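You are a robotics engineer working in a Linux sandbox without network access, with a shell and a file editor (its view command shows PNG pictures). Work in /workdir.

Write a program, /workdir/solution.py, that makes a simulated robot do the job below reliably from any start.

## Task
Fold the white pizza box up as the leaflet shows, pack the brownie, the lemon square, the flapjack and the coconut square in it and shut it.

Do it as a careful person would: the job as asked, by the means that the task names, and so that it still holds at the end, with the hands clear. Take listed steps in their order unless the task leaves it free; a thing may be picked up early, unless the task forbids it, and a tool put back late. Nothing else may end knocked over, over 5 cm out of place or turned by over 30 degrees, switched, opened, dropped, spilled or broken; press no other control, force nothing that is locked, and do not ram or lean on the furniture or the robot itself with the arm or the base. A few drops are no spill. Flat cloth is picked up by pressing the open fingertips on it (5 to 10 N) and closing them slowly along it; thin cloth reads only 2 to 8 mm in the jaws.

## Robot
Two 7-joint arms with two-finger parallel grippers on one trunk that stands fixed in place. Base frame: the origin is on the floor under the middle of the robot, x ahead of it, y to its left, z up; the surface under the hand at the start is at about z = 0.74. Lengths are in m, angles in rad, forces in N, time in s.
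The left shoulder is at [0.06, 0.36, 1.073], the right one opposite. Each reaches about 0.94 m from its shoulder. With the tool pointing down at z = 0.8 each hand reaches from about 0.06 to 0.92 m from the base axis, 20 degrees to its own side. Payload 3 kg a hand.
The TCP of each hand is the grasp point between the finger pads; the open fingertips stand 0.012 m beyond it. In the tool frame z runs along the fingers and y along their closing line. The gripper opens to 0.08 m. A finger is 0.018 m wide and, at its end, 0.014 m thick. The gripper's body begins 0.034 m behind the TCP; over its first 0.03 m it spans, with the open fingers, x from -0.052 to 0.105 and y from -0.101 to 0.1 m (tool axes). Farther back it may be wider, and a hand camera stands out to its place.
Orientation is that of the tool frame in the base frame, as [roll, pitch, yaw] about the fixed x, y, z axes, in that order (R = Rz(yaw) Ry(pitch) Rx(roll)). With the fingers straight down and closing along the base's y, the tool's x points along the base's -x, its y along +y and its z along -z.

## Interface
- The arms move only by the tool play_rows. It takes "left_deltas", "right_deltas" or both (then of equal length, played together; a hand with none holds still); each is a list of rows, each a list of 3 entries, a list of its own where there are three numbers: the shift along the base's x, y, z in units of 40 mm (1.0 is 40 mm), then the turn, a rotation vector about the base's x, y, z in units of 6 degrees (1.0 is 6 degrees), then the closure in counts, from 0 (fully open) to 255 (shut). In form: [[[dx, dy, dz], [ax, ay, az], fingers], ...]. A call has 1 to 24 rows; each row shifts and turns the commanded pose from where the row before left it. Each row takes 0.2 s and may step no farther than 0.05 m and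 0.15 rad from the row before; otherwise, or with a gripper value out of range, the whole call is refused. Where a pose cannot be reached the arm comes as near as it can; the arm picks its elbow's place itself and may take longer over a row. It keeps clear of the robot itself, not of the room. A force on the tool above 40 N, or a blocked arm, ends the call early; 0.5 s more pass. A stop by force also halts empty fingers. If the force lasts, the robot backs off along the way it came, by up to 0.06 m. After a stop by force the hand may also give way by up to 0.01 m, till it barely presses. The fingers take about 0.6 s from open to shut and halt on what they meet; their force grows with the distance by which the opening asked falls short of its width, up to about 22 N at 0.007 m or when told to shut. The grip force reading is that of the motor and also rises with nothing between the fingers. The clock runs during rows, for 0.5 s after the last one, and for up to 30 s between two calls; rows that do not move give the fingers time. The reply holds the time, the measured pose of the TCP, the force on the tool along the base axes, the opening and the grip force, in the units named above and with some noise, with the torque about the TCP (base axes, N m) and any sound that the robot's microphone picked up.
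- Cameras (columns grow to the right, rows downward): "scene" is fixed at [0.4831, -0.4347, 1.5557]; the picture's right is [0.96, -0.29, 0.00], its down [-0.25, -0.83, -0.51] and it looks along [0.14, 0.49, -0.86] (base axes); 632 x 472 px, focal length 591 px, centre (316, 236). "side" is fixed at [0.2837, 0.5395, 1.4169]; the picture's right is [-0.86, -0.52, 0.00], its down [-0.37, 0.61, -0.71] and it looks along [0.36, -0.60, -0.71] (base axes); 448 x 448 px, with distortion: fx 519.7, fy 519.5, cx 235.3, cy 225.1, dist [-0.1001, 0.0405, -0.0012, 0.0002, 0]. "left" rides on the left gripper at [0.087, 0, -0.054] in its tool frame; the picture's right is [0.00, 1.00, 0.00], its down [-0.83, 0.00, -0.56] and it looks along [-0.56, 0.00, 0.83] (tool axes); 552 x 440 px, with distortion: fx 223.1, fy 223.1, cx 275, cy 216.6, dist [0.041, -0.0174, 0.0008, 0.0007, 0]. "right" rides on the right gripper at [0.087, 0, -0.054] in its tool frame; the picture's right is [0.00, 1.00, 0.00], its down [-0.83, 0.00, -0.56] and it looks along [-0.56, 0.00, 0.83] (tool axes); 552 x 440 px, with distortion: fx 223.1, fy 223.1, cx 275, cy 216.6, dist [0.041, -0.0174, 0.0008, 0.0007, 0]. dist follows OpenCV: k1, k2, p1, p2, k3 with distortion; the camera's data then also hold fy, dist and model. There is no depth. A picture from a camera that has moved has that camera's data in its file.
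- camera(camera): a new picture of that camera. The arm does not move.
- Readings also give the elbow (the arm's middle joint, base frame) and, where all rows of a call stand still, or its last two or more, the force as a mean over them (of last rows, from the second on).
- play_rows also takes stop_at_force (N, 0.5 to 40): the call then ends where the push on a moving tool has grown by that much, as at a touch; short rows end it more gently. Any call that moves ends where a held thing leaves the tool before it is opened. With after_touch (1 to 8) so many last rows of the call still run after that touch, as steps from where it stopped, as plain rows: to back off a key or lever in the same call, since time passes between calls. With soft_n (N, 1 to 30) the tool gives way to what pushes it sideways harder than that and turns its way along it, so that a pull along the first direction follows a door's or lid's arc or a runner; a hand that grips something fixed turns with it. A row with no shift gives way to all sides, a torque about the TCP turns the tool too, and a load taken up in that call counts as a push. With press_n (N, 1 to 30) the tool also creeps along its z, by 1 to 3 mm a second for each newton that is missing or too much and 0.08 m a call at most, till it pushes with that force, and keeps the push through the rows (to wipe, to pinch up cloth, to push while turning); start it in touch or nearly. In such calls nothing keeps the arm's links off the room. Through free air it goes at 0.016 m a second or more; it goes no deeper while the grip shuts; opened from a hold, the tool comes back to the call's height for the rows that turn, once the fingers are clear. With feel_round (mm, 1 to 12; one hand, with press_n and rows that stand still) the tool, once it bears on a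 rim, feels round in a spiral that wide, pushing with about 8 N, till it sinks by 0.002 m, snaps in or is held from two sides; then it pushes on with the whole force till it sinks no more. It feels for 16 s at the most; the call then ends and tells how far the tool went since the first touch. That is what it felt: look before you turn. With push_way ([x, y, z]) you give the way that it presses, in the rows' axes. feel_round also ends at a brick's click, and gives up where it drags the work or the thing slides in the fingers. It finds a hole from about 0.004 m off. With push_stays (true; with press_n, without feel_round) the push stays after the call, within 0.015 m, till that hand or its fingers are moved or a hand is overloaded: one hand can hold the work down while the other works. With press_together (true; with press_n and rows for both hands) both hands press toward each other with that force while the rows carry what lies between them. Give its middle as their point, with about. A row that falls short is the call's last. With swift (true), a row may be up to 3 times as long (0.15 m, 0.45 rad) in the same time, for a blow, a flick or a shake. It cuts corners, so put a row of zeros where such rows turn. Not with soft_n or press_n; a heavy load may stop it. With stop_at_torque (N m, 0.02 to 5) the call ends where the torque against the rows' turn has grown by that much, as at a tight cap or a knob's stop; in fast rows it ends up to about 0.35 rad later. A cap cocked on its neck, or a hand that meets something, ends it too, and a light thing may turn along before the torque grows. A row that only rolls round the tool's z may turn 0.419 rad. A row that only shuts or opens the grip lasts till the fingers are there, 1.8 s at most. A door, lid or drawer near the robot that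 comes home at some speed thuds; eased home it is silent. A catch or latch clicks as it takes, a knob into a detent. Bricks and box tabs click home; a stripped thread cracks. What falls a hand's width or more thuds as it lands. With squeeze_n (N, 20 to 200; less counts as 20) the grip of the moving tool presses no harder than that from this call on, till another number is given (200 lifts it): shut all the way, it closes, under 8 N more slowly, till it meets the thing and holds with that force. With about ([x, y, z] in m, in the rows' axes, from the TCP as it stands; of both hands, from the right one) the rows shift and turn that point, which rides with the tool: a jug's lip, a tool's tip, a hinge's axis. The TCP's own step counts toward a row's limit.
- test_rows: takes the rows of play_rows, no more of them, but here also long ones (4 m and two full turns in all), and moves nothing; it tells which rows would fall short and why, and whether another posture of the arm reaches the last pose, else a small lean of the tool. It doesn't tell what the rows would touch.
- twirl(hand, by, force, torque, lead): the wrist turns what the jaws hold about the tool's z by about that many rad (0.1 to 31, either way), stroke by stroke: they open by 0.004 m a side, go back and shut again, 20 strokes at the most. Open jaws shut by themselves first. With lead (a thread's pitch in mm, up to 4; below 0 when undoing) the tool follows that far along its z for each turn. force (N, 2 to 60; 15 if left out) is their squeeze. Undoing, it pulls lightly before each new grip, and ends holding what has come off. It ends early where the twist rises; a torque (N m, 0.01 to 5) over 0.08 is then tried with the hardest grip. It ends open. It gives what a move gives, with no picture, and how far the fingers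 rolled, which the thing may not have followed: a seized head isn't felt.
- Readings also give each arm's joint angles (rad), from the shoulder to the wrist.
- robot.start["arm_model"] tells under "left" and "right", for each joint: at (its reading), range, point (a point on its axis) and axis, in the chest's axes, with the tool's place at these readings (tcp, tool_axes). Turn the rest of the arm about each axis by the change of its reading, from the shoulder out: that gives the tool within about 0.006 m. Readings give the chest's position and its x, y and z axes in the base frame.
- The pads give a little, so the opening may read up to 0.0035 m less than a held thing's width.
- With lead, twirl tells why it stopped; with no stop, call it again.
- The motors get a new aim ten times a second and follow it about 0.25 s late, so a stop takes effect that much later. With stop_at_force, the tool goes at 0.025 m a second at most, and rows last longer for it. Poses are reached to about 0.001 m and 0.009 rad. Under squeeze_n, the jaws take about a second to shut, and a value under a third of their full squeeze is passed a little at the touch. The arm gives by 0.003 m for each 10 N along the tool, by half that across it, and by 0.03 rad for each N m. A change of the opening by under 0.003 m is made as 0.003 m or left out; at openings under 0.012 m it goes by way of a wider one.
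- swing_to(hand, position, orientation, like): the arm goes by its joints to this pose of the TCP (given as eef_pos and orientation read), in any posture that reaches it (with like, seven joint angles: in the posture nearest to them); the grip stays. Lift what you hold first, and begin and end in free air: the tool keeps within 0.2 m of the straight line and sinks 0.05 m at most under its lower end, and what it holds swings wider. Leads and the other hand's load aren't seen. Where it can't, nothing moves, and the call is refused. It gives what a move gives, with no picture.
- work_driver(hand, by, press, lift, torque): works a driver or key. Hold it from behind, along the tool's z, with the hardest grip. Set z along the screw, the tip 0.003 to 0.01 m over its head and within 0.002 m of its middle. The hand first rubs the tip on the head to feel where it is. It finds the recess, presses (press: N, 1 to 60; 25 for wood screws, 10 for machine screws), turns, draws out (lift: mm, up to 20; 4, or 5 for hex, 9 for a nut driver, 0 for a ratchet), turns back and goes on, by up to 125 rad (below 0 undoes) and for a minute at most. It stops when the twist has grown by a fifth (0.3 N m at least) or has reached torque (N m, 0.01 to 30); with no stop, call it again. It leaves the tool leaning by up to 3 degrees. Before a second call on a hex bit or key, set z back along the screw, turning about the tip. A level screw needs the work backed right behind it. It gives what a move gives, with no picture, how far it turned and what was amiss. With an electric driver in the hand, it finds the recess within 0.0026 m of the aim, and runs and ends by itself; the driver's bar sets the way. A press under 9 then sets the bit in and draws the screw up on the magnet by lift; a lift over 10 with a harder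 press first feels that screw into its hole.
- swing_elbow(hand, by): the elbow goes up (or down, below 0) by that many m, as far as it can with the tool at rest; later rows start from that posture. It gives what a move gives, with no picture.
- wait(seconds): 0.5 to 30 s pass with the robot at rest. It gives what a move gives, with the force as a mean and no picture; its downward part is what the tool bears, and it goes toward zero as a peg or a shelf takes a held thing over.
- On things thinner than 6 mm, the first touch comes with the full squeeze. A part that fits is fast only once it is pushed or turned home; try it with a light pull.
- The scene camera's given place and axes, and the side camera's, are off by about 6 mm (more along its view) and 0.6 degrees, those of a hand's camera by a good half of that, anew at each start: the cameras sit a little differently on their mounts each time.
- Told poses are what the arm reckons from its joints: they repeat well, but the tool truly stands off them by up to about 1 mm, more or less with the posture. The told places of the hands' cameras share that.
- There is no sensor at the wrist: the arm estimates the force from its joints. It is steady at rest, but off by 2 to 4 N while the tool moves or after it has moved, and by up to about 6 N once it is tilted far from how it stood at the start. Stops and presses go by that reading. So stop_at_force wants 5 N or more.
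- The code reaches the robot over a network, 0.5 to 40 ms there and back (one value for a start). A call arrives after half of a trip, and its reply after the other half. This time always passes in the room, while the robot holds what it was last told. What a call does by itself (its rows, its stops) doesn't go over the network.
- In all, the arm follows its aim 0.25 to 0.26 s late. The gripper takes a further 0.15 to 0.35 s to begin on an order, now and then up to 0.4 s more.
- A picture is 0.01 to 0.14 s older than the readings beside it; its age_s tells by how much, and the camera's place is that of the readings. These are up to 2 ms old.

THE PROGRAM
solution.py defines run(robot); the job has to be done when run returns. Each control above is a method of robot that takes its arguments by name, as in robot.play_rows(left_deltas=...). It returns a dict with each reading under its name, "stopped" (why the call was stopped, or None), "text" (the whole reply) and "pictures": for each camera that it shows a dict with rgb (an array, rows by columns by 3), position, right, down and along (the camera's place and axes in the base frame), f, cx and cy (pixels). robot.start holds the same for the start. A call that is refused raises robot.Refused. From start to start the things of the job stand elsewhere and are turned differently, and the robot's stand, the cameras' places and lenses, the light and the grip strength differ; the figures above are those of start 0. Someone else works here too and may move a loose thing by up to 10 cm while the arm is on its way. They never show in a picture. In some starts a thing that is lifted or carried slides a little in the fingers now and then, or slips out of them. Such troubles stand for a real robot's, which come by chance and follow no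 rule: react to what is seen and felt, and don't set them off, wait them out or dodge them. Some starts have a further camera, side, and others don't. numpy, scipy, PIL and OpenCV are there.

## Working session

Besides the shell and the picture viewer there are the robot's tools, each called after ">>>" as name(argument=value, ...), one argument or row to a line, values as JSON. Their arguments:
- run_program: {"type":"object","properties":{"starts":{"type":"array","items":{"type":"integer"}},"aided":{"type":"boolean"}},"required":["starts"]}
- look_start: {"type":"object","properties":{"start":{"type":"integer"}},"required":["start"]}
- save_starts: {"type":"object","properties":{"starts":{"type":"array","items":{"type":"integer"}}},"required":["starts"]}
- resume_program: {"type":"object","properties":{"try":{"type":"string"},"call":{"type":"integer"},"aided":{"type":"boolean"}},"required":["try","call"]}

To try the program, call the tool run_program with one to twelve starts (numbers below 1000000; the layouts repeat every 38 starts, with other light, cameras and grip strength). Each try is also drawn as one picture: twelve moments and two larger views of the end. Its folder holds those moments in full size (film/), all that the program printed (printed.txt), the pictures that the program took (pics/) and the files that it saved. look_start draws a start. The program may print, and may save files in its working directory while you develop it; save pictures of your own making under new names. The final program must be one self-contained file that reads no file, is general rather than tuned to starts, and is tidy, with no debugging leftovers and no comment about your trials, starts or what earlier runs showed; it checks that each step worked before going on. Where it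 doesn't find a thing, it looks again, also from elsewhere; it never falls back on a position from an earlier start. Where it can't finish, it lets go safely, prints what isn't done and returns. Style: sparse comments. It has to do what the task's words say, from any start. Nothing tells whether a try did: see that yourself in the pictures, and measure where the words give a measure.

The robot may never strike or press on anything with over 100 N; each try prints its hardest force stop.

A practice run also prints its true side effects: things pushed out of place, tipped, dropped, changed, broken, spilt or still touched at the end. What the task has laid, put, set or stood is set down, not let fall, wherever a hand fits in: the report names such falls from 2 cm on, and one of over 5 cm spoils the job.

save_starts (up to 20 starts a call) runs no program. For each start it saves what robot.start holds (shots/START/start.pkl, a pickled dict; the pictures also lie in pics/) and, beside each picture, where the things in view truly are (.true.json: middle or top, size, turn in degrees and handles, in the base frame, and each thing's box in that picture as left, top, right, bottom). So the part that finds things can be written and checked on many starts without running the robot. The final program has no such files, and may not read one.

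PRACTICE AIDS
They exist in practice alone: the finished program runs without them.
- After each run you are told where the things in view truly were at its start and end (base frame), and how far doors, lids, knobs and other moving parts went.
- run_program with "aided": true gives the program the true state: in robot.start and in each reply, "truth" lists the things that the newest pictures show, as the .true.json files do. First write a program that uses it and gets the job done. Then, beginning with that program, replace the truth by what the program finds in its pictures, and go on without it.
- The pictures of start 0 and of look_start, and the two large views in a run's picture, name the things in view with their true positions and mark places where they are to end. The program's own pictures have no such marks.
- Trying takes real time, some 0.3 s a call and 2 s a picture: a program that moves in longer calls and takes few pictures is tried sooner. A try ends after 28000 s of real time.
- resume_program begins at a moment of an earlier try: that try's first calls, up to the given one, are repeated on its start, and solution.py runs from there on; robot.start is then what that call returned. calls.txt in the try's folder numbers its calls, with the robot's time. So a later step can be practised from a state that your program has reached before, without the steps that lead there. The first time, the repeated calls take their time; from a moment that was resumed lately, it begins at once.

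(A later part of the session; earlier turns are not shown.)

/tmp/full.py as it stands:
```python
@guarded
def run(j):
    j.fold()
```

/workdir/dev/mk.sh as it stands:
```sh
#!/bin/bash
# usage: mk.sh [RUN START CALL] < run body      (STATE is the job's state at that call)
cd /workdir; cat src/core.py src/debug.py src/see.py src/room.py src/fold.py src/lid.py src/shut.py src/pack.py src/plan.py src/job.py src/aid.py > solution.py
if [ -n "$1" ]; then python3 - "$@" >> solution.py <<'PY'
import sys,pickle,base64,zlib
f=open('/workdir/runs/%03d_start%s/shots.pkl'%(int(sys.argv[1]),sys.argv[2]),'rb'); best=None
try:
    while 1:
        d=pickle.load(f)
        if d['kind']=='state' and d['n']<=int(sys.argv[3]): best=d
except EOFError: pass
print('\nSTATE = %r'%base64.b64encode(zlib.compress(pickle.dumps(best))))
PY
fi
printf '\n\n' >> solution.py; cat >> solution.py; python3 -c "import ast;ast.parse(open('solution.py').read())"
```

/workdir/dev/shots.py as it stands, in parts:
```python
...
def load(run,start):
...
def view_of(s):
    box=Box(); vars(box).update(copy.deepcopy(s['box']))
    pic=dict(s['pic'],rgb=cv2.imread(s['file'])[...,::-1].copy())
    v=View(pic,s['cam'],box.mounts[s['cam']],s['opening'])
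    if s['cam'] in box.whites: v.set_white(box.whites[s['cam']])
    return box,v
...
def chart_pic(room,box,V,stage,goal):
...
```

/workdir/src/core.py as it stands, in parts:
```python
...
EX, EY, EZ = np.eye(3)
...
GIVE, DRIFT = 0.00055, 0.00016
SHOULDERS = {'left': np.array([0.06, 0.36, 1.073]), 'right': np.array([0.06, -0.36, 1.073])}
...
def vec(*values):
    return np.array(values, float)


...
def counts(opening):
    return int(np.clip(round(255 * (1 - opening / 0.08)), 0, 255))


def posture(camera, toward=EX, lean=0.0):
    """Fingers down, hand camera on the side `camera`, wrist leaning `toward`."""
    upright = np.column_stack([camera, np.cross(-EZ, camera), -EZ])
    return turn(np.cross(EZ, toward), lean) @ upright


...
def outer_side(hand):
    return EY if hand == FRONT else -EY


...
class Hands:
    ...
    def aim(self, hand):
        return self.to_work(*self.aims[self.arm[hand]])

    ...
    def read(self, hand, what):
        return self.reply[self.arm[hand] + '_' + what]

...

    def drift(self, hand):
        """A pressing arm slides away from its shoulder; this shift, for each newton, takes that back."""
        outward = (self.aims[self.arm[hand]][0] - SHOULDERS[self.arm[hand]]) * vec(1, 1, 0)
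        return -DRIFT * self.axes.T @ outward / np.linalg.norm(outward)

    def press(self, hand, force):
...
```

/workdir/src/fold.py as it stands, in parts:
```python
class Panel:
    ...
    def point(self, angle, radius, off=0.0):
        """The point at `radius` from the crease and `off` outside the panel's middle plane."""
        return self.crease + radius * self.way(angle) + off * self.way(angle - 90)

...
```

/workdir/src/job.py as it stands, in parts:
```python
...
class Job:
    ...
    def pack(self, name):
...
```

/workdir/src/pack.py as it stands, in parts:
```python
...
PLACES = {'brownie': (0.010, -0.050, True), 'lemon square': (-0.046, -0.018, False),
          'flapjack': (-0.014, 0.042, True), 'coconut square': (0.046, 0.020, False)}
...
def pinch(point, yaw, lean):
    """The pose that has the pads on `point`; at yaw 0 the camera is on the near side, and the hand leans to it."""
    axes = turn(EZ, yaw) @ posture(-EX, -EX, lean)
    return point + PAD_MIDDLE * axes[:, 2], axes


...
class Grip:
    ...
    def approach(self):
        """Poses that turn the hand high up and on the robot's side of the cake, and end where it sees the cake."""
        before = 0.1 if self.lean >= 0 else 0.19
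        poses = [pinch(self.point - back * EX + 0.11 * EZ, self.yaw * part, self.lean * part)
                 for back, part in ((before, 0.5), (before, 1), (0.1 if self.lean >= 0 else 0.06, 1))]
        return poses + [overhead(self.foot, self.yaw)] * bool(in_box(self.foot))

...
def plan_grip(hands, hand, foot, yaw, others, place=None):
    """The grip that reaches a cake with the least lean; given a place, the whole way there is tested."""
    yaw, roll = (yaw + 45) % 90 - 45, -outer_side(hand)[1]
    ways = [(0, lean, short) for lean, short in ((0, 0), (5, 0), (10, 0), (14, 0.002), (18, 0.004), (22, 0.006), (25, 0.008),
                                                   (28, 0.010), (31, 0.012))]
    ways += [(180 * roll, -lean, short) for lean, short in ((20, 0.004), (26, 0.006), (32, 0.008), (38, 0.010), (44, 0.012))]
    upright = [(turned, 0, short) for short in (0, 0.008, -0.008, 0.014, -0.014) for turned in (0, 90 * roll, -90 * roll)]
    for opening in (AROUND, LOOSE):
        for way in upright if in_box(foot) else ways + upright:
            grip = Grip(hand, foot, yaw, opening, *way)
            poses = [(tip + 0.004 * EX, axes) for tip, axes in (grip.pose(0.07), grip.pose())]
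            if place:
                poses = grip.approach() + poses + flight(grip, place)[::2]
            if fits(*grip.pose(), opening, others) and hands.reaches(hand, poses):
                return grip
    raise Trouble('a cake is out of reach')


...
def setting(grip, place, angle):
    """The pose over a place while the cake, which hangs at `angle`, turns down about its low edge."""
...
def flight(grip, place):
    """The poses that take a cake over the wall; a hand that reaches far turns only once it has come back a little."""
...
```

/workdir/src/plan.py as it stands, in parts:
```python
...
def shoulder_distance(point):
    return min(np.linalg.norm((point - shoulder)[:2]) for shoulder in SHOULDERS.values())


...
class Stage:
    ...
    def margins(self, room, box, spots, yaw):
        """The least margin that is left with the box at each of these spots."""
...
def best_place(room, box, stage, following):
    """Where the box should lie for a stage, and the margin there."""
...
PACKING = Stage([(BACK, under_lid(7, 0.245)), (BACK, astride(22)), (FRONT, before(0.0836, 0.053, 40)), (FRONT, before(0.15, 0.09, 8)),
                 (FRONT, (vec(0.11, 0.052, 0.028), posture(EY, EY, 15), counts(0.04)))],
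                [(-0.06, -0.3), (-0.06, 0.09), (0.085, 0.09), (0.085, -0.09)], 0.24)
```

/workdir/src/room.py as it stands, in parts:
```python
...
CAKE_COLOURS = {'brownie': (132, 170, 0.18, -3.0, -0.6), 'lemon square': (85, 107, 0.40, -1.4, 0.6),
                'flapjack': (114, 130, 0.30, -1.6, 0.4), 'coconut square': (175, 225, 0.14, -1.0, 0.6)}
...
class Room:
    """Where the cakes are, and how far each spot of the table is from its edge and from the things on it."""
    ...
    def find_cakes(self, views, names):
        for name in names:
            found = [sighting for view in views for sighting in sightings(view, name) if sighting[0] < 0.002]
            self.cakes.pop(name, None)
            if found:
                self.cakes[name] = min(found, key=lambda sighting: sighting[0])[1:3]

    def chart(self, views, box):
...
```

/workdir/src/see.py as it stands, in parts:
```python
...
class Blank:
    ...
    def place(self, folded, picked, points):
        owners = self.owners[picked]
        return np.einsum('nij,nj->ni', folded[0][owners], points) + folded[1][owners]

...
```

```bash
cd /workdir; python3 - <<'EOF'
import re
s=open('src/plan.py').read()
s=s.replace("""                 (FRONT, (vec(0.11, 0.052, 0.028), posture(EY, EY, 15), counts(0.04)))],
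""","""                 (FRONT, (vec(0.11, 0.052, 0.028), posture(EY, EY, 15), counts(0.04))),
                 *[(hand, pinch(vec(x, y, 0.03), -90 * outer_side(hand)[1] * across, 0))
                   for hand in (FRONT, BACK) for x, y, across in PLACES.values()]],
""")
open('src/plan.py','w').write(s)
EOF
cat > /tmp/pk.py <<'EOF'
exec(open('/workdir/dev/shots.py').read())
def last_room(run,start):
    S,states=load(run,start)
    idx=[i for i,s in enumerate(S) if 'make_room' in s['who'] and 'survey' in s['who'][:4] and s['box']['angles']['far wing']>60]
    i=idx[0]; pair=[view_of(S[k]) for k in (i,i+1)]
    box=pair[0][0]; V=[p[1] for p in pair]
    room=Room(); room.find_cakes(V,list(CAKE_COLOURS)); room.chart(V,box)
    return room,box,V
if __name__=='__main__':
  for run,start in [(81,63),(81,52)]+[(79,s) for s in (39,40,41,42,47,48,49,50,55,66)]:
    room,box,V=last_room(run,start)
    g,m=best_place(room,box,PACKING,None)
    print(start,box.place*[1e3,1e3,1],g*[1e3,1e3,1],round(m*1e3,1),round(1e3*PACKING.margins(room,box,box.place[None,:2],box.place[2])[0],1),[round(shoulder_distance(f)*1000) for f,_ in room.cakes.values()])
    if start==63: cv2.imwrite('/workdir/pics/v.png',chart_pic(room,box,V,PACKING,g))
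EOF
python3 /tmp/pk.py
```

```text
63 [559.1 -25.7   3.5] [552. -78.   0.] 8.0 -8.0 [789, 817, 797, 786]
52 [571.1  48.2   3.9] [536. -22.   0.] 20.0 8.6 [771, 755, 745, 744]
39 [551.2 -76.3  -0.5] [564. -94.   0.] 20.0 4.0 [841, 846, 816, 794]
40 [606.7  13.   -0.2] [612.   2.   0.] 20.0 12.0 [872, 892, 887, 856]
41 [557.5 -65.2   4. ] [560. -94.   0.] 16.0 1.7 [815, 797, 784, 781]
42 [584.9 -17.5   0.3] [580. -14.   0.] 20.0 16.8 [840, 854, 826, 806]
47 [513.8 -82.6   0.1] [516. -94.   0.] 20.0 13.9 [809, 797, 769, 749]
48 [613.3  24.7  -0.8] [592.  26.   0.] 20.0 0.4 [843, 869, 840]
49 [ 534.9 -200.6   -0.1] [ 520. -198.    0.] 20.0 10.4 [774, 805, 796, 765]
50 [578.7 -35.7  -0.4] [572. -46.   0.] 20.0 16.0 [847, 842, 811, 787]
55 [551.   21.9  -0.7] [572. -46.   4.] 17.5 -12.0 [856, 829, 804, 788]
66 [ 535.4 -204.7   -0.1] [ 520. -198.    0.] 20.0 7.1 [773, 800, 792, 760]
```

View /workdir/pics/v.png

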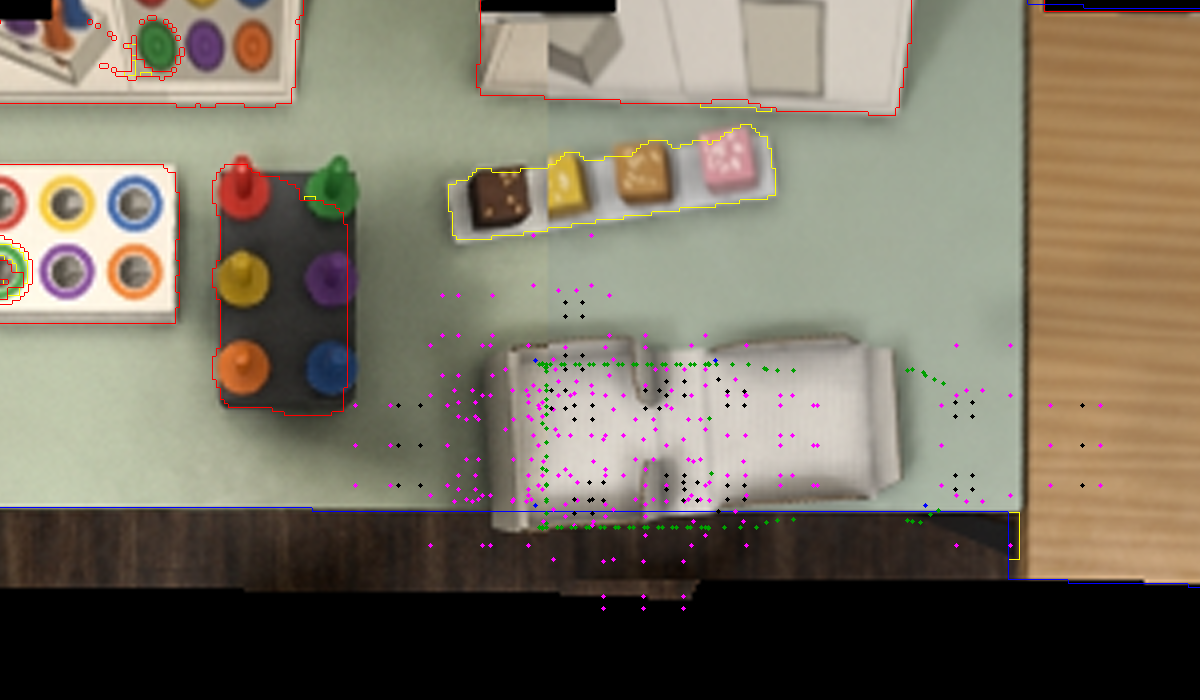

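```bash
cd /workdir; python3 - <<'EOF'
s=open('src/pack.py').read()
s=s.replace("""                poses = grip.approach() + poses + flight(grip, place)[::2]
""","""                tip, axes = pinch(*setting(grip, place, 0), 0)
                poses = grip.approach() + poses + flight(grip, place)[::2] + [(tip + 0.008 * hands.outward(hand, tip), axes)]
""")
open('src/pack.py','w').write(s)
s=open('src/core.py').read()
s=s.replace('''    def drift(self, hand):
        """A pressing arm slides away from its shoulder; this shift, for each newton, takes that back."""
        outward = (self.aims[self.arm[hand]][0] - SHOULDERS[self.arm[hand]]) * vec(1, 1, 0)
        return -DRIFT * self.axes.T @ outward / np.linalg.norm(outward)
''','''    def outward(self, hand, point):
        """The level direction from a hand's shoulder to a point."""
        way = (point - self.axes.T @ (SHOULDERS[self.arm[hand]] - self.origin)) * vec(1, 1, 0)
        return way / np.linalg.norm(way)

    def drift(self, hand):
        """A pressing arm slides away from its shoulder; this shift, for each newton, takes that back."""
        return -DRIFT * self.outward(hand, self.aim(hand)[0])
''')
open('src/core.py','w').write(s)
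EOF
dev/mk.sh < /tmp/full.py
```

```text
(no output)
```

>>> run_program(
  starts=[76,43,44,83,46,51,53,54,56,57,58,101],
  aided=true,
)

```text
start 76: the program ran to its end; ended at 644 s after 394 calls; force stops 0; side effects: none; picture: runs/082_start76/film.png
truly, at the start (base frame, m): white pizza box middle [0.602, 0.075, 0.741], turned 169.0 degrees; brownie middle [0.801, 0.123, 0.759], turned -92.0 degrees; white pizza box inside top [0.602, 0.074, 0.743], turned 169.0 degrees; lemon square middle [0.801, 0.041, 0.759], turned -88.0 degrees; flapjack middle [0.801, -0.041, 0.759], turned -93.0 degrees; coconut square middle [0.801, -0.123, 0.759], turned -89.0 degrees; blue lolly stick middle [0.563, 0.327, 0.797], turned -90.0 degrees; purple lolly stick middle [0.638, 0.327, 0.797], turned -90.0 degrees; white pizza box right front ear middle [0.52, 0.206, 0.741], turned to -0.0 degrees (shut 90.0, open 0.0); orange lolly stick middle [0.563, 0.403, 0.797], turned -90.0 degrees; white pizza box wall top middle [0.628, 0.211, 0.741], turned to -0.0 degrees (shut 90.0, open 0.0); white pizza box front wall middle [0.623, 0.184, 0.741], turned to -0.0 degrees (shut 90.0, open 0.0); white pizza box inner wall middle [0.633, 0.237, 0.741], turned to 0.0 degrees (shut 90.0, open 0.0); green lolly stick middle [0.713, 0.327, 0.797], turned -90.0 degrees; yellow lolly stick middle [0.638, 0.403, 0.797], turned -90.0 degrees; stick holder middle [0.638, 0.365, 0.769], turned -90.0 degrees
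truly, at the end (base frame, m): white pizza box middle [0.541, -0.011, 0.741], turned -176.0 degrees; brownie middle [0.555, -0.06, 0.754], turned -176.0 degrees; white pizza box inside top [0.541, -0.013, 0.743], turned -176.0 degrees; lemon square middle [0.498, -0.033, 0.754], turned -87.0 degrees; flapjack middle [0.525, 0.028, 0.754], turned 4.0 degrees; coconut square middle [0.586, 0.012, 0.754], turned -86.0 degrees; white pizza box wall top middle [0.535, 0.072, 0.79], turned to 84.6 degrees (shut 90.0, open 0.0); white pizza box right front ear middle [0.483, 0.069, 0.766], turned to 89.6 degrees (shut 90.0, open 0.0); white pizza box lid flap middle [0.536, 0.064, 0.772], turned to 87.8 degrees (shut 90.0, open 0.0); white pizza box inner wall middle [0.536, 0.068, 0.766], turned to 94.5 degrees (shut 90.0, open 0.0); white pizza box front wall middle [0.535, 0.075, 0.766], turned to 89.4 degrees (shut 90.0, open 0.0); white pizza box lid middle [0.541, -0.018, 0.79], turned to 91.8 degrees (shut 90.0, open 0.0); white pizza box right back ear middle [0.492, -0.098, 0.766], turned to 89.9 degrees (shut 90.0, open 0.0); white pizza box back wall middle [0.547, -0.099, 0.766], turned to 87.6 degrees (shut 90.0, open 0.0); white pizza box right lid wing middle [0.464, -0.02, 0.772], turned to 89.2 degrees (shut 90.0, open 0.0); white pizza box right side middle [0.459, -0.017, 0.766], turned to 89.1 degrees (shut 90.0, open 0.0)
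truly, parts that move: white pizza box right front ear turns from 90 (shut) to 0 (open) degrees: -0 at the start, -0 to 161.7 on the way, 89.6 at the end; white pizza box wall top turns from 90 (shut) to 0 (open) degrees: -0 at the start, -0 to 85 on the way, 84.6 at the end; white pizza box front wall turns from 90 (shut) to 0 (open) degrees: -0 at the start, -0.1 to 90.5 on the way, 89.4 at the end; white pizza box inner wall turns from 90 (shut) to 0 (open) degrees: 0 at the start, 0 to 110.1 on the way, 94.5 at the end; white pizza box lid flap turns from 90 (shut) to 0 (open) degrees: 0 at the start, -0.1 to 110.1 on the way, 87.8 at the end; white pizza box lid turns from 90 (shut) to 0 (open) degrees: 0 at the start, -18 to 91.8 on the way, 91.8 at the end; white pizza box right lid wing turns from 90 (shut) to 0 (open) degrees: 0 at the start, -0.1 to 172 on the way, 89.2 at the end; white pizza box back wall turns from 90 (shut) to 0 (open) degrees: -0 at the start, -17 to 90.6 on the way, 87.6 at the end

start 43: the program ran to its end; ended at 680 s after 431 calls; force stops 0; side effects: none; picture: runs/082_start43/film.png
truly, at the start (base frame, m): white pizza box middle [0.642, -0.059, 0.742], turned -177.0 degrees; brownie middle [0.805, 0.115, 0.759], turned -84.0 degrees; white pizza box inside top [0.642, -0.06, 0.743], turned -177.0 degrees; lemon square middle [0.815, 0.033, 0.759], turned -81.0 degrees; flapjack middle [0.825, -0.048, 0.759], turned -86.0 degrees; coconut square middle [0.836, -0.129, 0.759], turned -82.0 degrees; blue lolly stick middle [0.613, 0.327, 0.797], turned -90.0 degrees; purple lolly stick middle [0.688, 0.327, 0.797], turned -90.0 degrees; white pizza box right back ear middle [0.542, -0.174,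 0.742], turned to -0.0 degrees (shut 90.0, open 0.0); white pizza box right lid wing middle [0.558, -0.283, 0.741], turned to 0.0 degrees (shut 90.0, open 0.0); orange lolly stick middle [0.613, 0.403, 0.797], turned -90.0 degrees; green lolly stick middle [0.763, 0.327, 0.797], turned -90.0 degrees; white pizza box inner wall middle [0.634, 0.106, 0.742], turned to 0.0 degrees (shut 90.0, open 0.0); yellow lolly stick middle [0.688, 0.403, 0.797], turned -90.0 degrees; stick holder middle [0.688, 0.365, 0.769], turned -90.0 degrees; white pizza box wall top middle [0.635, 0.079, 0.742], turned to 0.0 degrees (shut 90.0, open 0.0)
truly, at the end (base frame, m): white pizza box middle [0.561, 0.014, 0.741], turned -180.0 degrees; brownie middle [0.572, -0.035, 0.754], turned -180.0 degrees; white pizza box inside top [0.561, 0.013, 0.743], turned -180.0 degrees; lemon square middle [0.514, -0.004, 0.754], turned -90.0 degrees; flapjack middle [0.548, 0.058, 0.754], turned 0.0 degrees; coconut square middle [0.608, 0.036, 0.754], turned -91.0 degrees; white pizza box wall top middle [0.561, 0.098, 0.79], turned to 79.0 degrees (shut 90.0, open 0.0); white pizza box right front ear middle [0.508, 0.098, 0.766], turned to 89.6 degrees (shut 90.0, open 0.0); white pizza box lid flap middle [0.561, 0.09, 0.772], turned to 88.1 degrees (shut 90.0, open 0.0); white pizza box inner wall middle [0.561, 0.094, 0.767], turned to 100.0 degrees (shut 90.0, open 0.0); white pizza box front wall middle [0.561, 0.101, 0.766], turned to 89.5 degrees (shut 90.0, open 0.0); white pizza box lid middle [0.561, 0.007, 0.791], turned to 91.5 degrees (shut 90.0, open 0.0); white pizza box right back ear middle [0.506, -0.069, 0.766], turned to 90.6 degrees (shut 90.0, open 0.0); white pizza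 box right lid wing middle [0.484, 0.011, 0.772], turned to 89.4 degrees (shut 90.0, open 0.0); white pizza box back wall middle [0.561, -0.073, 0.766], turned to 87.8 degrees (shut 90.0, open 0.0); white pizza box right side middle [0.479, 0.014, 0.766], turned to 89.0 degrees (shut 90.0, open 0.0)
truly, parts that move: white pizza box right back ear turns from 90 (shut) to 0 (open) degrees: -0 at the start, -0 to 166.4 on the way, 90.6 at the end; white pizza box right lid wing turns from 90 (shut) to 0 (open) degrees: 0 at the start, -0.1 to 172 on the way, 89.4 at the end; white pizza box inner wall turns from 90 (shut) to 0 (open) degrees: 0 at the start, 0 to 135.9 on the way, 100 at the end; white pizza box wall top turns from 90 (shut) to 0 (open) degrees: 0 at the start, 0 to 81.6 on the way, 79 at the end; white pizza box lid turns from 90 (shut) to 0 (open) degrees: 0.1 at the start, -20.6 to 91.5 on the way, 91.5 at the end; white pizza box lid flap turns from 90 (shut) to 0 (open) degrees: -0 at the start, -0.1 to 109.1 on the way, 88.1 at the end; white pizza box front wall turns from 90 (shut) to 0 (open) degrees: 0 at the start, -0.1 to 90.6 on the way, 89.5 at the end; white pizza box left lid wing turns from 90 (shut) to 0 (open) degrees: 0 at the start, -0.3 to 171.8 on the way, 94.6 at the end

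start 44: the program ran to its end; ended at 745 s after 463 calls; force stops 0; side effects: none; picture: runs/082_start44/film.png
truly, at the start (base frame, m): white pizza box middle [0.642, -0.022, 0.742], turned -167.0 degrees; brownie middle [0.826, 0.032, 0.759], turned -87.0 degrees; white pizza box inside top [0.643, -0.024, 0.743], turned -167.0 degrees; lemon square middle [0.832, -0.05, 0.759], turned -84.0 degrees; flapjack middle [0.838, -0.131, 0.759], turned -89.0 degrees; coconut square middle [0.845, -0.213, 0.759], turned -85.0 degrees; purple lolly stick middle [0.688, 0.327, 0.797], turned -90.0 degrees; blue lolly stick middle [0.613, 0.327, 0.797], turned -90.0 degrees; green lolly stick middle [0.763, 0.327, 0.797], turned -90.0 degrees; yellow lolly stick middle [0.688, 0.403, 0.797], turned -90.0 degrees; orange lolly stick middle [0.613, 0.403, 0.797], turned -90.0 degrees; white pizza box right lid wing middle [0.597, -0.257, 0.741], turned to 0.0 degrees (shut 90.0, open 0.0); stick holder middle [0.688, 0.365, 0.769], turned -90.0 degrees; white pizza box inner wall middle [0.607, 0.139, 0.742], turned to 0.0 degrees (shut 90.0, open 0.0); white pizza box lid flap middle [0.711, -0.332, 0.741], turned to -0.0 degrees (shut 90.0, open 0.0); red lolly stick middle [0.763, 0.403, 0.797], turned -90.0 degrees
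truly, at the end (base frame, m): white pizza box middle [0.573, -0.06, 0.741], turned -177.0 degrees; brownie middle [0.586, -0.112, 0.754], turned -178.0 degrees; white pizza box inside top [0.573, -0.062, 0.743], turned -177.0 degrees; lemon square middle [0.532, -0.083, 0.754], turned -88.0 degrees; flapjack middle [0.558, -0.02, 0.754], turned 3.0 degrees; coconut square middle [0.621, -0.037, 0.753], turned -88.0 degrees; white pizza box lid flap middle [0.569, 0.014, 0.796], turned to 91.2 degrees (shut 90.0, open 0.0); white pizza box wall top middle [0.569, 0.023, 0.79], turned to 88.7 degrees (shut 90.0, open 0.0); white pizza box right front ear middle [0.516, 0.02, 0.766], turned to 89.6 degrees (shut 90.0, open 0.0); white pizza box lid middle [0.574, -0.069, 0.803], turned to 84.2 degrees (shut 90.0, open 0.0); white pizza box front wall middle [0.569, 0.026, 0.766], turned to 89.4 degrees (shut 90.0, open 0.0); white pizza box inner wall middle [0.569, 0.019, 0.766], turned to 90.4 degrees (shut 90.0, open 0.0); white pizza box right lid wing middle [0.496, -0.067, 0.785], turned to 89.5 degrees (shut 90.0, open 0.0); white pizza box right back ear middle [0.523, -0.147, 0.766], turned to 89.3 degrees (shut 90.0, open 0.0); white pizza box back wall middle [0.578, -0.148, 0.766], turned to 86.6 degrees (shut 90.0, open 0.0); white pizza box left front ear middle [0.622, 0.026, 0.766], turned to 89.6 degrees (shut 90.0, open 0.0)
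truly, parts that move: white pizza box right lid wing turns from 90 (shut) to 0 (open) degrees: 0 at the start, -0.1 to 170.3 on the way, 89.5 at the end; white pizza box inner wall turns from 90 (shut) to 0 (open) degrees: 0 at the start, 0 to 107.7 on the way, 90.4 at the end; white pizza box lid flap turns from 90 (shut) to 0 (open) degrees: -0 at the start, -0.1 to 108.1 on the way, 91.2 at the end; white pizza box lid turns from 90 (shut) to 0 (open) degrees: 0.1 at the start, -23.4 to 85.2 on the way, 84.2 at the end; white pizza box front wall turns from 90 (shut) to 0 (open) degrees: 0 at the start, -0.1 to 90.5 on the way, 89.4 at the end; white pizza box wall top turns from 90 (shut) to 0 (open) degrees: 0 at the start, 0 to 94.1 on the way, 88.7 at the end; white pizza box left lid wing turns from 90 (shut) to 0 (open) degrees: 0 at the start, -0.4 to 172 on the way, 96.1 at the end; white pizza box back wall turns from 90 (shut) to 0 (open) degrees: -0.1 at the start, -12.9 to 90.6 on the way, 86.6 at the end
<run_path>.Trouble: the lid does not stay shut

start 83: the program ran to its end; ended at 620 s after 383 calls; force stops 0; side effects: none; picture: runs/082_start83/film.png
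truly, at the start (base frame, m): white pizza box middle [0.578, 0.056, 0.741], turned -175.0 degrees; brownie middle [0.794, 0.142, 0.759], turned -94.0 degrees; white pizza box inside top [0.579, 0.054, 0.743], turned -175.0 degrees; lemon square middle [0.791, 0.06, 0.759], turned -90.0 degrees; flapjack middle [0.788, -0.022, 0.759], turned -95.0 degrees; coconut square middle [0.785, -0.104, 0.759], turned -91.0 degrees; purple lolly stick middle [0.638, 0.327, 0.797], turned -90.0 degrees; green lolly stick middle [0.713, 0.327, 0.797], turned -90.0 degrees; blue lolly stick middle [0.563, 0.327, 0.797], turned -90.0 degrees; yellow lolly stick middle [0.638, 0.403, 0.797], turned -90.0 degrees; red lolly stick middle [0.713, 0.403, 0.797], turned -90.0 degrees; stick holder middle [0.638, 0.365, 0.769], turned -90.0 degrees; orange lolly stick middle [0.563, 0.403, 0.797], turned -90.0 degrees; white pizza box left front ear middle [0.673, 0.178, 0.741], turned to -0.0 degrees (shut 90.0, open 0.0); white pizza box inner wall middle [0.563, 0.22, 0.741], turned to 0.0 degrees (shut 90.0, open 0.0); white pizza box wall top middle [0.566, 0.194, 0.741], turned to -0.0 degrees (shut 90.0, open 0.0)
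truly, at the end (base frame, m): white pizza box middle [0.531, -0.019, 0.741], turned 180.0 degrees; brownie middle [0.541, -0.068, 0.754], turned 179.0 degrees; white pizza box inside top [0.531, -0.021, 0.743], turned 180.0 degrees; lemon square middle [0.486, -0.036, 0.754], turned -91.0 degrees; flapjack middle [0.517, 0.023, 0.754], turned -1.0 degrees; coconut square middle [0.577, 0.0, 0.754], turned -90.0 degrees; white pizza box wall top middle [0.532, 0.065, 0.79], turned to 80.8 degrees (shut 90.0, open 0.0); white pizza box right front ear middle [0.479, 0.065, 0.766], turned to 89.6 degrees (shut 90.0, open 0.0); white pizza box lid flap middle [0.532, 0.057, 0.769], turned to 89.3 degrees (shut 90.0, open 0.0); white pizza box inner wall middle [0.532, 0.061, 0.767], turned to 98.2 degrees (shut 90.0, open 0.0); white pizza box front wall middle [0.532, 0.068, 0.766], turned to 89.5 degrees (shut 90.0, open 0.0); white pizza box lid middle [0.531, -0.024, 0.789], turned to 90.8 degrees (shut 90.0, open 0.0); white pizza box right back ear middle [0.476, -0.101, 0.766], turned to 92.2 degrees (shut 90.0, open 0.0); white pizza box back wall middle [0.531, -0.106, 0.766], turned to 89.4 degrees (shut 90.0, open 0.0); white pizza box right lid wing middle [0.454, -0.021, 0.771], turned to 89.8 degrees (shut 90.0, open 0.0); white pizza box right side middle [0.449, -0.018, 0.766], turned to 89.1 degrees (shut 90.0, open 0.0)
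truly, parts that move: white pizza box left front ear turns from 90 (shut) to 0 (open) degrees: -0 at the start, -0.1 to 159.9 on the way, 89.6 at the end; white pizza box inner wall turns from 90 (shut) to 0 (open) degrees: 0 at the start, 0 to 134.4 on the way, 98.2 at the end; white pizza box wall top turns from 90 (shut) to 0 (open) degrees: -0 at the start, -0 to 82 on the way, 80.8 at the end; white pizza box lid flap turns from 90 (shut) to 0 (open) degrees: 0 at the start, -0.1 to 109.3 on the way, 89.3 at the end; white pizza box lid turns from 90 (shut) to 0 (open) degrees: 0 at the start, -9 to 90.8 on the way, 90.8 at the end; white pizza box front wall turns from 90 (shut) to 0 (open) degrees: -0 at the start, -0.2 to 90.6 on the way, 89.5 at the end; white pizza box right lid wing turns from 90 (shut) to 0 (open) degrees: 0 at the start, -0.1 to 172 on the way, 89.8 at the end; white pizza box left lid wing turns from 90 (shut) to 0 (open) degrees: 0 at the start, 0 to 172 on the way, 94.8 at the end

start 46: the program ran to its end; ended at 877 s after 580 calls; force stops 5, the hardest at 55 N; side effects: none; picture: runs/082_start46/film.png
truly, at the start (base frame, m): white pizza box middle [0.665, 0.03, 0.741], turned 170.0 degrees; brownie middle [0.845, 0.079, 0.759], turned -94.0 degrees; white pizza box inside top [0.665, 0.029, 0.743], turned 170.0 degrees; lemon square middle [0.842, -0.002, 0.759], turned -90.0 degrees; flapjack middle [0.838, -0.084, 0.759], turned -95.0 degrees; coconut square middle [0.835, -0.166, 0.759], turned -92.0 degrees; blue lolly stick middle [0.613, 0.327, 0.797], turned -90.0 degrees; orange lolly stick middle [0.613, 0.403, 0.797], turned -90.0 degrees; purple lolly stick middle [0.688, 0.327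, 0.797], turned -90.0 degrees; yellow lolly stick middle [0.688, 0.403, 0.797], turned -90.0 degrees; stick holder middle [0.688, 0.365, 0.769], turned -90.0 degrees; green lolly stick middle [0.763, 0.327, 0.797], turned -90.0 degrees; white pizza box right front ear middle [0.58, 0.159, 0.741], turned to -0.0 degrees (shut 90.0, open 0.0); red lolly stick middle [0.763, 0.403, 0.797], turned -90.0 degrees; white pizza box inner wall middle [0.693, 0.193, 0.741], turned to 0.0 degrees (shut 90.0, open 0.0); white pizza box wall top middle [0.688, 0.166, 0.741], turned to -0.0 degrees (shut 90.0, open 0.0)
truly, at the end (base frame, m): white pizza box middle [0.558, 0.1, 0.741], turned 179.0 degrees; brownie middle [0.566, 0.049, 0.754], turned 179.0 degrees; white pizza box inside top [0.558, 0.098, 0.743], turned 179.0 degrees; lemon square middle [0.512, 0.083, 0.754], turned -92.0 degrees; flapjack middle [0.546, 0.141, 0.754], turned -2.0 degrees; coconut square middle [0.606, 0.121, 0.754], turned -92.0 degrees; white pizza box lid flap middle [0.556, -0.01, 0.958], turned to 31.0 degrees (shut 90.0, open 0.0); white pizza box right lid wing middle [0.48, 0.001, 0.863], turned to 89.7 degrees (shut 90.0, open 0.0); white pizza box lid middle [0.556, -0.019, 0.859], turned to 39.9 degrees (shut 90.0, open 0.0); white pizza box left lid wing middle [0.633, -0.002, 0.863], turned to 93.2 degrees (shut 90.0, open 0.0); white pizza box wall top middle [0.559, 0.184, 0.79], turned to 78.1 degrees (shut 90.0, open 0.0); white pizza box right front ear middle [0.507, 0.184, 0.766], turned to 89.9 degrees (shut 90.0, open 0.0); white pizza box inner wall middle [0.559, 0.18, 0.767], turned to 100.9 degrees (shut 90.0, open 0.0); white pizza box front wall middle [0.559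, 0.187, 0.766], turned to 89.6 degrees (shut 90.0, open 0.0); blue lolly stick middle [0.613, 0.327, 0.797], turned -90.0 degrees; white pizza box right back ear middle [0.502, 0.018, 0.766], turned to 90.8 degrees (shut 90.0, open 0.0)
truly, parts that move: white pizza box right front ear turns from 90 (shut) to 0 (open) degrees: -0 at the start, -0 to 163.3 on the way, 89.9 at the end; white pizza box inner wall turns from 90 (shut) to 0 (open) degrees: 0 at the start, 0 to 138 on the way, 100.9 at the end; white pizza box wall top turns from 90 (shut) to 0 (open) degrees: -0 at the start, -0 to 80.9 on the way, 78.1 at the end; white pizza box lid flap turns from 90 (shut) to 0 (open) degrees: 0 at the start, -0.1 to 61.4 on the way, 31 at the end; white pizza box lid turns from 90 (shut) to 0 (open) degrees: 0 at the start, -16.6 to 71.8 on the way, 39.9 at the end; white pizza box front wall turns from 90 (shut) to 0 (open) degrees: -0 at the start, -0.1 to 90.7 on the way, 89.6 at the end; white pizza box left lid wing turns from 90 (shut) to 0 (open) degrees: 0 at the start, -0.3 to 171.3 on the way, 93.2 at the end; white pizza box right lid wing turns from 90 (shut) to 0 (open) degrees: 0 at the start, -0.1 to 172 on the way, 89.7 at the end
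<run_path>.Trouble: the lid does not stay shut

start 51: the program ran to its end; ended at 745 s after 472 calls; force stops 1, the hardest at 40 N; side effects: none; picture: runs/082_start51/film.png
truly, at the start (base frame, m): white pizza box middle [0.615, 0.084, 0.741], turned 177.0 degrees; brownie middle [0.801, 0.123, 0.759], turned -92.0 degrees; white pizza box inside top [0.615, 0.082, 0.743], turned 177.0 degrees; lemon square middle [0.801, 0.041, 0.759], turned -88.0 degrees; flapjack middle [0.801, -0.041, 0.759], turned -93.0 degrees; coconut square middle [0.801, -0.123, 0.759], turned -89.0 degrees; blue lolly stick middle [0.563, 0.327, 0.797], turned -90.0 degrees; purple lolly stick middle [0.638, 0.327, 0.797], turned -90.0 degrees; orange lolly stick middle [0.563, 0.403, 0.797], turned -90.0 degrees; green lolly stick middle [0.713, 0.327, 0.797], turned -90.0 degrees; yellow lolly stick middle [0.638, 0.403, 0.797], turned -90.0 degrees; stick holder middle [0.638, 0.365, 0.769], turned -90.0 degrees; white pizza box inner wall middle [0.624, 0.249, 0.741], turned to 0.0 degrees (shut 90.0, open 0.0); red lolly stick middle [0.713, 0.403, 0.797], turned -90.0 degrees; white pizza box wall top middle [0.622, 0.222, 0.741], turned to -0.0 degrees (shut 90.0, open 0.0); white pizza box front wall middle [0.621, 0.194, 0.741], turned to -0.0 degrees (shut 90.0, open 0.0)
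truly, at the end (base frame, m): white pizza box middle [0.542, -0.018, 0.741], turned -177.0 degrees; brownie middle [0.555, -0.068, 0.754], turned -177.0 degrees; white pizza box inside top [0.542, -0.019, 0.743], turned -177.0 degrees; lemon square middle [0.495, -0.039, 0.754], turned -87.0 degrees; flapjack middle [0.526, 0.02, 0.754], turned 3.0 degrees; coconut square middle [0.587, 0.003, 0.754], turned -87.0 degrees; white pizza box wall top middle [0.537, 0.066, 0.79], turned to 79.8 degrees (shut 90.0, open 0.0); white pizza box right front ear middle [0.485, 0.063, 0.766], turned to 89.6 degrees (shut 90.0, open 0.0); white pizza box lid flap middle [0.538, 0.058, 0.773], turned to 89.2 degrees (shut 90.0, open 0.0); white pizza box inner wall middle [0.537, 0.062, 0.767], turned to 99.2 degrees (shut 90.0, open 0.0); white pizza box front wall middle [0.537, 0.069, 0.766], turned to 89.5 degrees (shut 90.0, open 0.0); white pizza box lid middle [0.542, -0.024, 0.791], turned to 90.5 degrees (shut 90.0, open 0.0); white pizza box right back ear middle [0.491, -0.104, 0.766], turned to 90.0 degrees (shut 90.0, open 0.0); white pizza box right lid wing middle [0.465, -0.025, 0.772], turned to 89.8 degrees (shut 90.0, open 0.0); white pizza box back wall middle [0.546, -0.105, 0.766], turned to 88.5 degrees (shut 90.0, open 0.0); white pizza box right side middle [0.46, -0.022, 0.766], turned to 89.0 degrees (shut 90.0, open 0.0)
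truly, parts that move: white pizza box inner wall turns from 90 (shut) to 0 (open) degrees: 0 at the start, 0 to 109.1 on the way, 99.2 at the end; white pizza box wall top turns from 90 (shut) to 0 (open) degrees: -0 at the start, -0 to 91.4 on the way, 79.8 at the end; white pizza box front wall turns from 90 (shut) to 0 (open) degrees: -0 at the start, -0.1 to 90 on the way, 89.5 at the end; white pizza box lid flap turns from 90 (shut) to 0 (open) degrees: 0 at the start, -0.1 to 110.1 on the way, 89.2 at the end; white pizza box lid turns from 90 (shut) to 0 (open) degrees: 0 at the start, -19.7 to 90.5 on the way, 90.5 at the end; white pizza box left lid wing turns from 90 (shut) to 0 (open) degrees: 0 at the start, -0.1 to 171.5 on the way, 94.6 at the end; white pizza box right lid wing turns from 90 (shut) to 0 (open) degrees: 0 at the start, -0.1 to 172 on the way, 89.8 at the end; white pizza box back wall turns from 90 (shut) to 0 (open) degrees: -0 at the start, -16.1 to 90.5 on the way, 88.5 at the end

start 53: the program ran to its end; ended at 648 s after 406 calls; force stops 0; side effects: none; picture: runs/082_start53/film.png
truly, at the start (base frame, m): white pizza box middle [0.57, 0.03, 0.741], turned 154.0 degrees; brownie middle [0.796, 0.121, 0.759], turned -92.0 degrees; white pizza box inside top [0.569, 0.029, 0.743], turned 154.0 degrees; lemon square middle [0.796, 0.039, 0.759], turned -88.0 degrees; flapjack middle [0.795, -0.043, 0.759], turned -94.0 degrees; coconut square middle [0.794, -0.125, 0.759], turned -90.0 degrees; blue lolly stick middle [0.563, 0.327, 0.797], turned -90.0 degrees; purple lolly stick middle [0.638, 0.327, 0.797], turned -90.0 degrees; orange lolly stick middle [0.563, 0.403, 0.797], turned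 -90.0 degrees; white pizza box right front ear middle [0.523, 0.177, 0.741], turned to -0.0 degrees (shut 90.0, open 0.0); white pizza box left lid wing middle [0.561, -0.209, 0.741], turned to 0.0 degrees (shut 90.0, open 0.0); white pizza box right side middle [0.475, 0.076, 0.741], turned to 0.0 degrees (shut 90.0, open 0.0); yellow lolly stick middle [0.638, 0.403, 0.797], turned -90.0 degrees; white pizza box left back ear middle [0.617, -0.115, 0.741], turned to 0.0 degrees (shut 90.0, open 0.0); stick holder middle [0.638, 0.365, 0.769], turned -90.0 degrees; white pizza box wall top middle [0.63, 0.155, 0.741], turned to -0.0 degrees (shut 90.0, open 0.0)
truly, at the end (base frame, m): white pizza box middle [0.538, -0.026, 0.741], turned -176.0 degrees; brownie middle [0.552, -0.074, 0.754], turned -176.0 degrees; white pizza box inside top [0.538, -0.028, 0.743], turned -176.0 degrees; lemon square middle [0.489, -0.047, 0.754], turned -87.0 degrees; flapjack middle [0.521, 0.016, 0.754], turned 4.0 degrees; coconut square middle [0.582, -0.004, 0.754], turned -86.0 degrees; white pizza box wall top middle [0.532, 0.057, 0.79], turned to 79.2 degrees (shut 90.0, open 0.0); white pizza box right front ear middle [0.479, 0.053, 0.766], turned to 89.6 degrees (shut 90.0, open 0.0); white pizza box lid flap middle [0.532, 0.05, 0.771], turned to 89.7 degrees (shut 90.0, open 0.0); white pizza box inner wall middle [0.532, 0.053, 0.767], turned to 99.8 degrees (shut 90.0, open 0.0); white pizza box front wall middle [0.532, 0.06, 0.766], turned to 89.5 degrees (shut 90.0, open 0.0); white pizza box lid middle [0.538, -0.032, 0.79], turned to 90.3 degrees (shut 90.0, open 0.0); white pizza box right back ear middle [0.488, -0.112, 0.766], turned to 91.5 degrees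 (shut 90.0, open 0.0); white pizza box back wall middle [0.543, -0.113, 0.766], turned to 89.5 degrees (shut 90.0, open 0.0); white pizza box right lid wing middle [0.461, -0.034, 0.771], turned to 89.7 degrees (shut 90.0, open 0.0); white pizza box right side middle [0.456, -0.032, 0.766], turned to 89.1 degrees (shut 90.0, open 0.0)
truly, parts that move: white pizza box right front ear turns from 90 (shut) to 0 (open) degrees: -0 at the start, -0 to 162.7 on the way, 89.6 at the end; white pizza box left lid wing turns from 90 (shut) to 0 (open) degrees: 0 at the start, 0 to 170.5 on the way, 94.2 at the end; white pizza box right side turns from 90 (shut) to 0 (open) degrees: 0 at the start, -0.1 to 92 on the way, 89.1 at the end; white pizza box left back ear turns from 90 (shut) to 0 (open) degrees: 0 at the start, -0.1 to 165 on the way, 89.5 at the end; white pizza box wall top turns from 90 (shut) to 0 (open) degrees: -0 at the start, -0 to 81.1 on the way, 79.2 at the end; white pizza box inner wall turns from 90 (shut) to 0 (open) degrees: -0 at the start, -0 to 138.6 on the way, 99.8 at the end; white pizza box lid turns from 90 (shut) to 0 (open) degrees: 0 at the start, -15.2 to 90.3 on the way, 90.3 at the end; white pizza box front wall turns from 90 (shut) to 0 (open) degrees: -0 at the start, -0.1 to 90.6 on the way, 89.5 at the end

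start 54: the program ran to its end; ended at 700 s after 442 calls; force stops 0; side effects: none; picture: runs/082_start54/film.png
truly, at the start (base frame, m): white pizza box middle [0.615, 0.062, 0.742], turned 167.0 degrees; brownie middle [0.797, 0.153, 0.759], turned -95.0 degrees; white pizza box inside top [0.614, 0.06, 0.743], turned 167.0 degrees; lemon square middle [0.793, 0.071, 0.759], turned -91.0 degrees; flapjack middle [0.788, -0.011, 0.759], turned -96.0 degrees; coconut square middle [0.783, -0.093, 0.759], turned -93.0 degrees; purple lolly stick middle [0.638, 0.377, 0.797], turned -90.0 degrees; blue lolly stick middle [0.563, 0.377, 0.797], turned -90.0 degrees; green lolly stick middle [0.713, 0.377, 0.797], turned -90.0 degrees; yellow lolly stick middle [0.638, 0.453, 0.797], turned -90.0 degrees; orange lolly stick middle [0.563, 0.453, 0.797], turned -90.0 degrees; stick holder middle [0.638, 0.415, 0.769], turned -90.0 degrees; red lolly stick middle [0.713, 0.453, 0.797], turned -90.0 degrees; white pizza box inner wall middle [0.651, 0.223, 0.741], turned to 0.0 degrees (shut 90.0, open 0.0); white pizza box wall top middle [0.645, 0.197, 0.741], turned to 0.0 degrees (shut 90.0, open 0.0); white pizza box right front ear middle [0.537, 0.195, 0.741], turned to -0.0 degrees (shut 90.0, open 0.0)
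truly, at the end (base frame, m): white pizza box middle [0.531, 0.024, 0.741], turned 179.0 degrees; white pizza box inside top [0.531, 0.022, 0.743], turned 179.0 degrees; flapjack middle [0.52, 0.065, 0.754], turned 0.0 degrees; coconut square middle [0.578, 0.042, 0.754], turned -92.0 degrees; white pizza box wall top middle [0.533, 0.107, 0.79], turned to 81.4 degrees (shut 90.0, open 0.0); white pizza box right front ear middle [0.48, 0.108, 0.766], turned to 89.6 degrees (shut 90.0, open 0.0); white pizza box lid flap middle [0.533, 0.1, 0.771], turned to 90.1 degrees (shut 90.0, open 0.0); white pizza box inner wall middle [0.533, 0.103, 0.767], turned to 97.6 degrees (shut 90.0, open 0.0); white pizza box front wall middle [0.533, 0.11, 0.766], turned to 89.5 degrees (shut 90.0, open 0.0); white pizza box lid middle [0.531, 0.018, 0.79], turned to 90.0 degrees (shut 90.0, open 0.0); white pizza box right back ear middle [0.475, -0.058, 0.766], turned to 92.1 degrees (shut 90.0, open 0.0); white pizza box right lid wing middle [0.454, 0.023, 0.771], turned to 88.8 degrees (shut 90.0, open 0.0); white pizza box back wall middle [0.53, -0.063, 0.766], turned to 89.7 degrees (shut 90.0, open 0.0); white pizza box right side middle [0.45, 0.025, 0.766], turned to 89.1 degrees (shut 90.0, open 0.0); white pizza box left front ear middle [0.586, 0.106, 0.766], turned to 89.6 degrees (shut 90.0, open 0.0); white pizza box left back ear middle [0.585, -0.061, 0.766], turned to 89.6 degrees (shut 90.0, open 0.0)
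truly, parts that move: white pizza box inner wall turns from 90 (shut) to 0 (open) degrees: 0 at the start, 0 to 109.2 on the way, 97.6 at the end; white pizza box wall top turns from 90 (shut) to 0 (open) degrees: 0 at the start, 0 to 86.7 on the way, 81.4 at the end; white pizza box right front ear turns from 90 (shut) to 0 (open) degrees: -0 at the start, -0 to 161.2 on the way, 89.6 at the end; white pizza box lid flap turns from 90 (shut) to 0 (open) degrees: 0 at the start, -0.1 to 110 on the way, 90.1 at the end; white pizza box lid turns from 90 (shut) to 0 (open) degrees: 0 at the start, -24.5 to 90 on the way, 90 at the end; white pizza box front wall turns from 90 (shut) to 0 (open) degrees: 0 at the start, -0.1 to 90.4 on the way, 89.5 at the end; white pizza box right lid wing turns from 90 (shut) to 0 (open) degrees: 0 at the start, -0.1 to 171.6 on the way, 88.8 at the end; white pizza box left lid wing turns from 90 (shut) to 0 (open) degrees: 0 at the start, -0.1 to 171.3 on the way, 94.2 at the end

start 56: the program ran to its end; ended at 635 s after 384 calls; force stops 0; side effects: none; picture: runs/082_start56/film.png
truly, at the start (base frame, m): white pizza box middle [0.549, 0.034, 0.742], turned -176.0 degrees; brownie middle [0.763, 0.112, 0.759], turned -86.0 degrees; white pizza box inside top [0.549, 0.032, 0.743], turned -176.0 degrees; lemon square middle [0.771, 0.031, 0.759], turned -82.0 degrees; flapjack middle [0.78, -0.051, 0.759], turned -87.0 degrees; coconut square middle [0.788, -0.132, 0.759], turned -84.0 degrees; blue lolly stick middle [0.563, 0.327, 0.797], turned -90.0 degrees; purple lolly stick middle [0.638, 0.327, 0.797], turned -90.0 degrees; orange lolly stick middle [0.563, 0.403, 0.797], turned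 -90.0 degrees; yellow lolly stick middle [0.638, 0.403, 0.797], turned -90.0 degrees; stick holder middle [0.638, 0.365, 0.769], turned -90.0 degrees; white pizza box inner wall middle [0.536, 0.198, 0.742], turned to 0.0 degrees (shut 90.0, open 0.0); green lolly stick middle [0.713, 0.327, 0.797], turned -90.0 degrees; white pizza box wall top middle [0.538, 0.171, 0.742], turned to 0.0 degrees (shut 90.0, open 0.0); white pizza box front wall middle [0.541, 0.144, 0.742], turned to 0.0 degrees (shut 90.0, open 0.0); red lolly stick middle [0.713, 0.403, 0.797], turned -90.0 degrees
truly, at the end (base frame, m): white pizza box middle [0.562, -0.019, 0.741], turned 177.0 degrees; white pizza box inside top [0.562, -0.021, 0.743], turned 177.0 degrees; flapjack middle [0.552, 0.021, 0.754], turned -4.0 degrees; coconut square middle [0.61, -0.003, 0.754], turned -94.0 degrees; white pizza box wall top middle [0.567, 0.064, 0.79], turned to 79.9 degrees (shut 90.0, open 0.0); white pizza box right front ear middle [0.514, 0.067, 0.766], turned to 89.6 degrees (shut 90.0, open 0.0); white pizza box lid flap middle [0.567, 0.056, 0.772], turned to 88.3 degrees (shut 90.0, open 0.0); white pizza box inner wall middle [0.567, 0.061, 0.767], turned to 99.1 degrees (shut 90.0, open 0.0); white pizza box front wall middle [0.567, 0.068, 0.766], turned to 89.5 degrees (shut 90.0, open 0.0); white pizza box lid middle [0.562, -0.026, 0.791], turned to 91.3 degrees (shut 90.0, open 0.0); white pizza box right back ear middle [0.502, -0.098, 0.766], turned to 90.8 degrees (shut 90.0, open 0.0); white pizza box right lid wing middle [0.485, -0.018, 0.772], turned to 89.7 degrees (shut 90.0, open 0.0); white pizza box back wall middle [0.557, -0.106, 0.766], turned to 87.9 degrees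 (shut 90.0, open 0.0); white pizza box right side middle [0.48, -0.014, 0.766], turned to 89.0 degrees (shut 90.0, open 0.0); white pizza box left front ear middle [0.62, 0.061, 0.766], turned to 89.6 degrees (shut 90.0, open 0.0); white pizza box left back ear middle [0.612, -0.104, 0.766], turned to 92.4 degrees (shut 90.0, open 0.0)
truly, parts that move: white pizza box inner wall turns from 90 (shut) to 0 (open) degrees: 0 at the start, 0 to 136.5 on the way, 99.1 at the end; white pizza box wall top turns from 90 (shut) to 0 (open) degrees: 0 at the start, 0 to 82 on the way, 79.9 at the end; white pizza box front wall turns from 90 (shut) to 0 (open) degrees: 0 at the start, -0.2 to 90.6 on the way, 89.5 at the end; white pizza box lid flap turns from 90 (shut) to 0 (open) degrees: -0 at the start, -0.1 to 110.4 on the way, 88.3 at the end; white pizza box lid turns from 90 (shut) to 0 (open) degrees: 0.1 at the start, -17.5 to 91.3 on the way, 91.3 at the end; white pizza box left lid wing turns from 90 (shut) to 0 (open) degrees: 0 at the start, -0.3 to 171 on the way, 94.3 at the end; white pizza box back wall turns from 90 (shut) to 0 (open) degrees: -0.1 at the start, -13.3 to 90.7 on the way, 87.9 at the end; white pizza box right lid wing turns from 90 (shut) to 0 (open) degrees: 0 at the start, -0.1 to 172 on the way, 89.7 at the end

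start 57: the program ran to its end; ended at 699 s after 465 calls; force stops 0; side effects: none; picture: runs/082_start57/film.png
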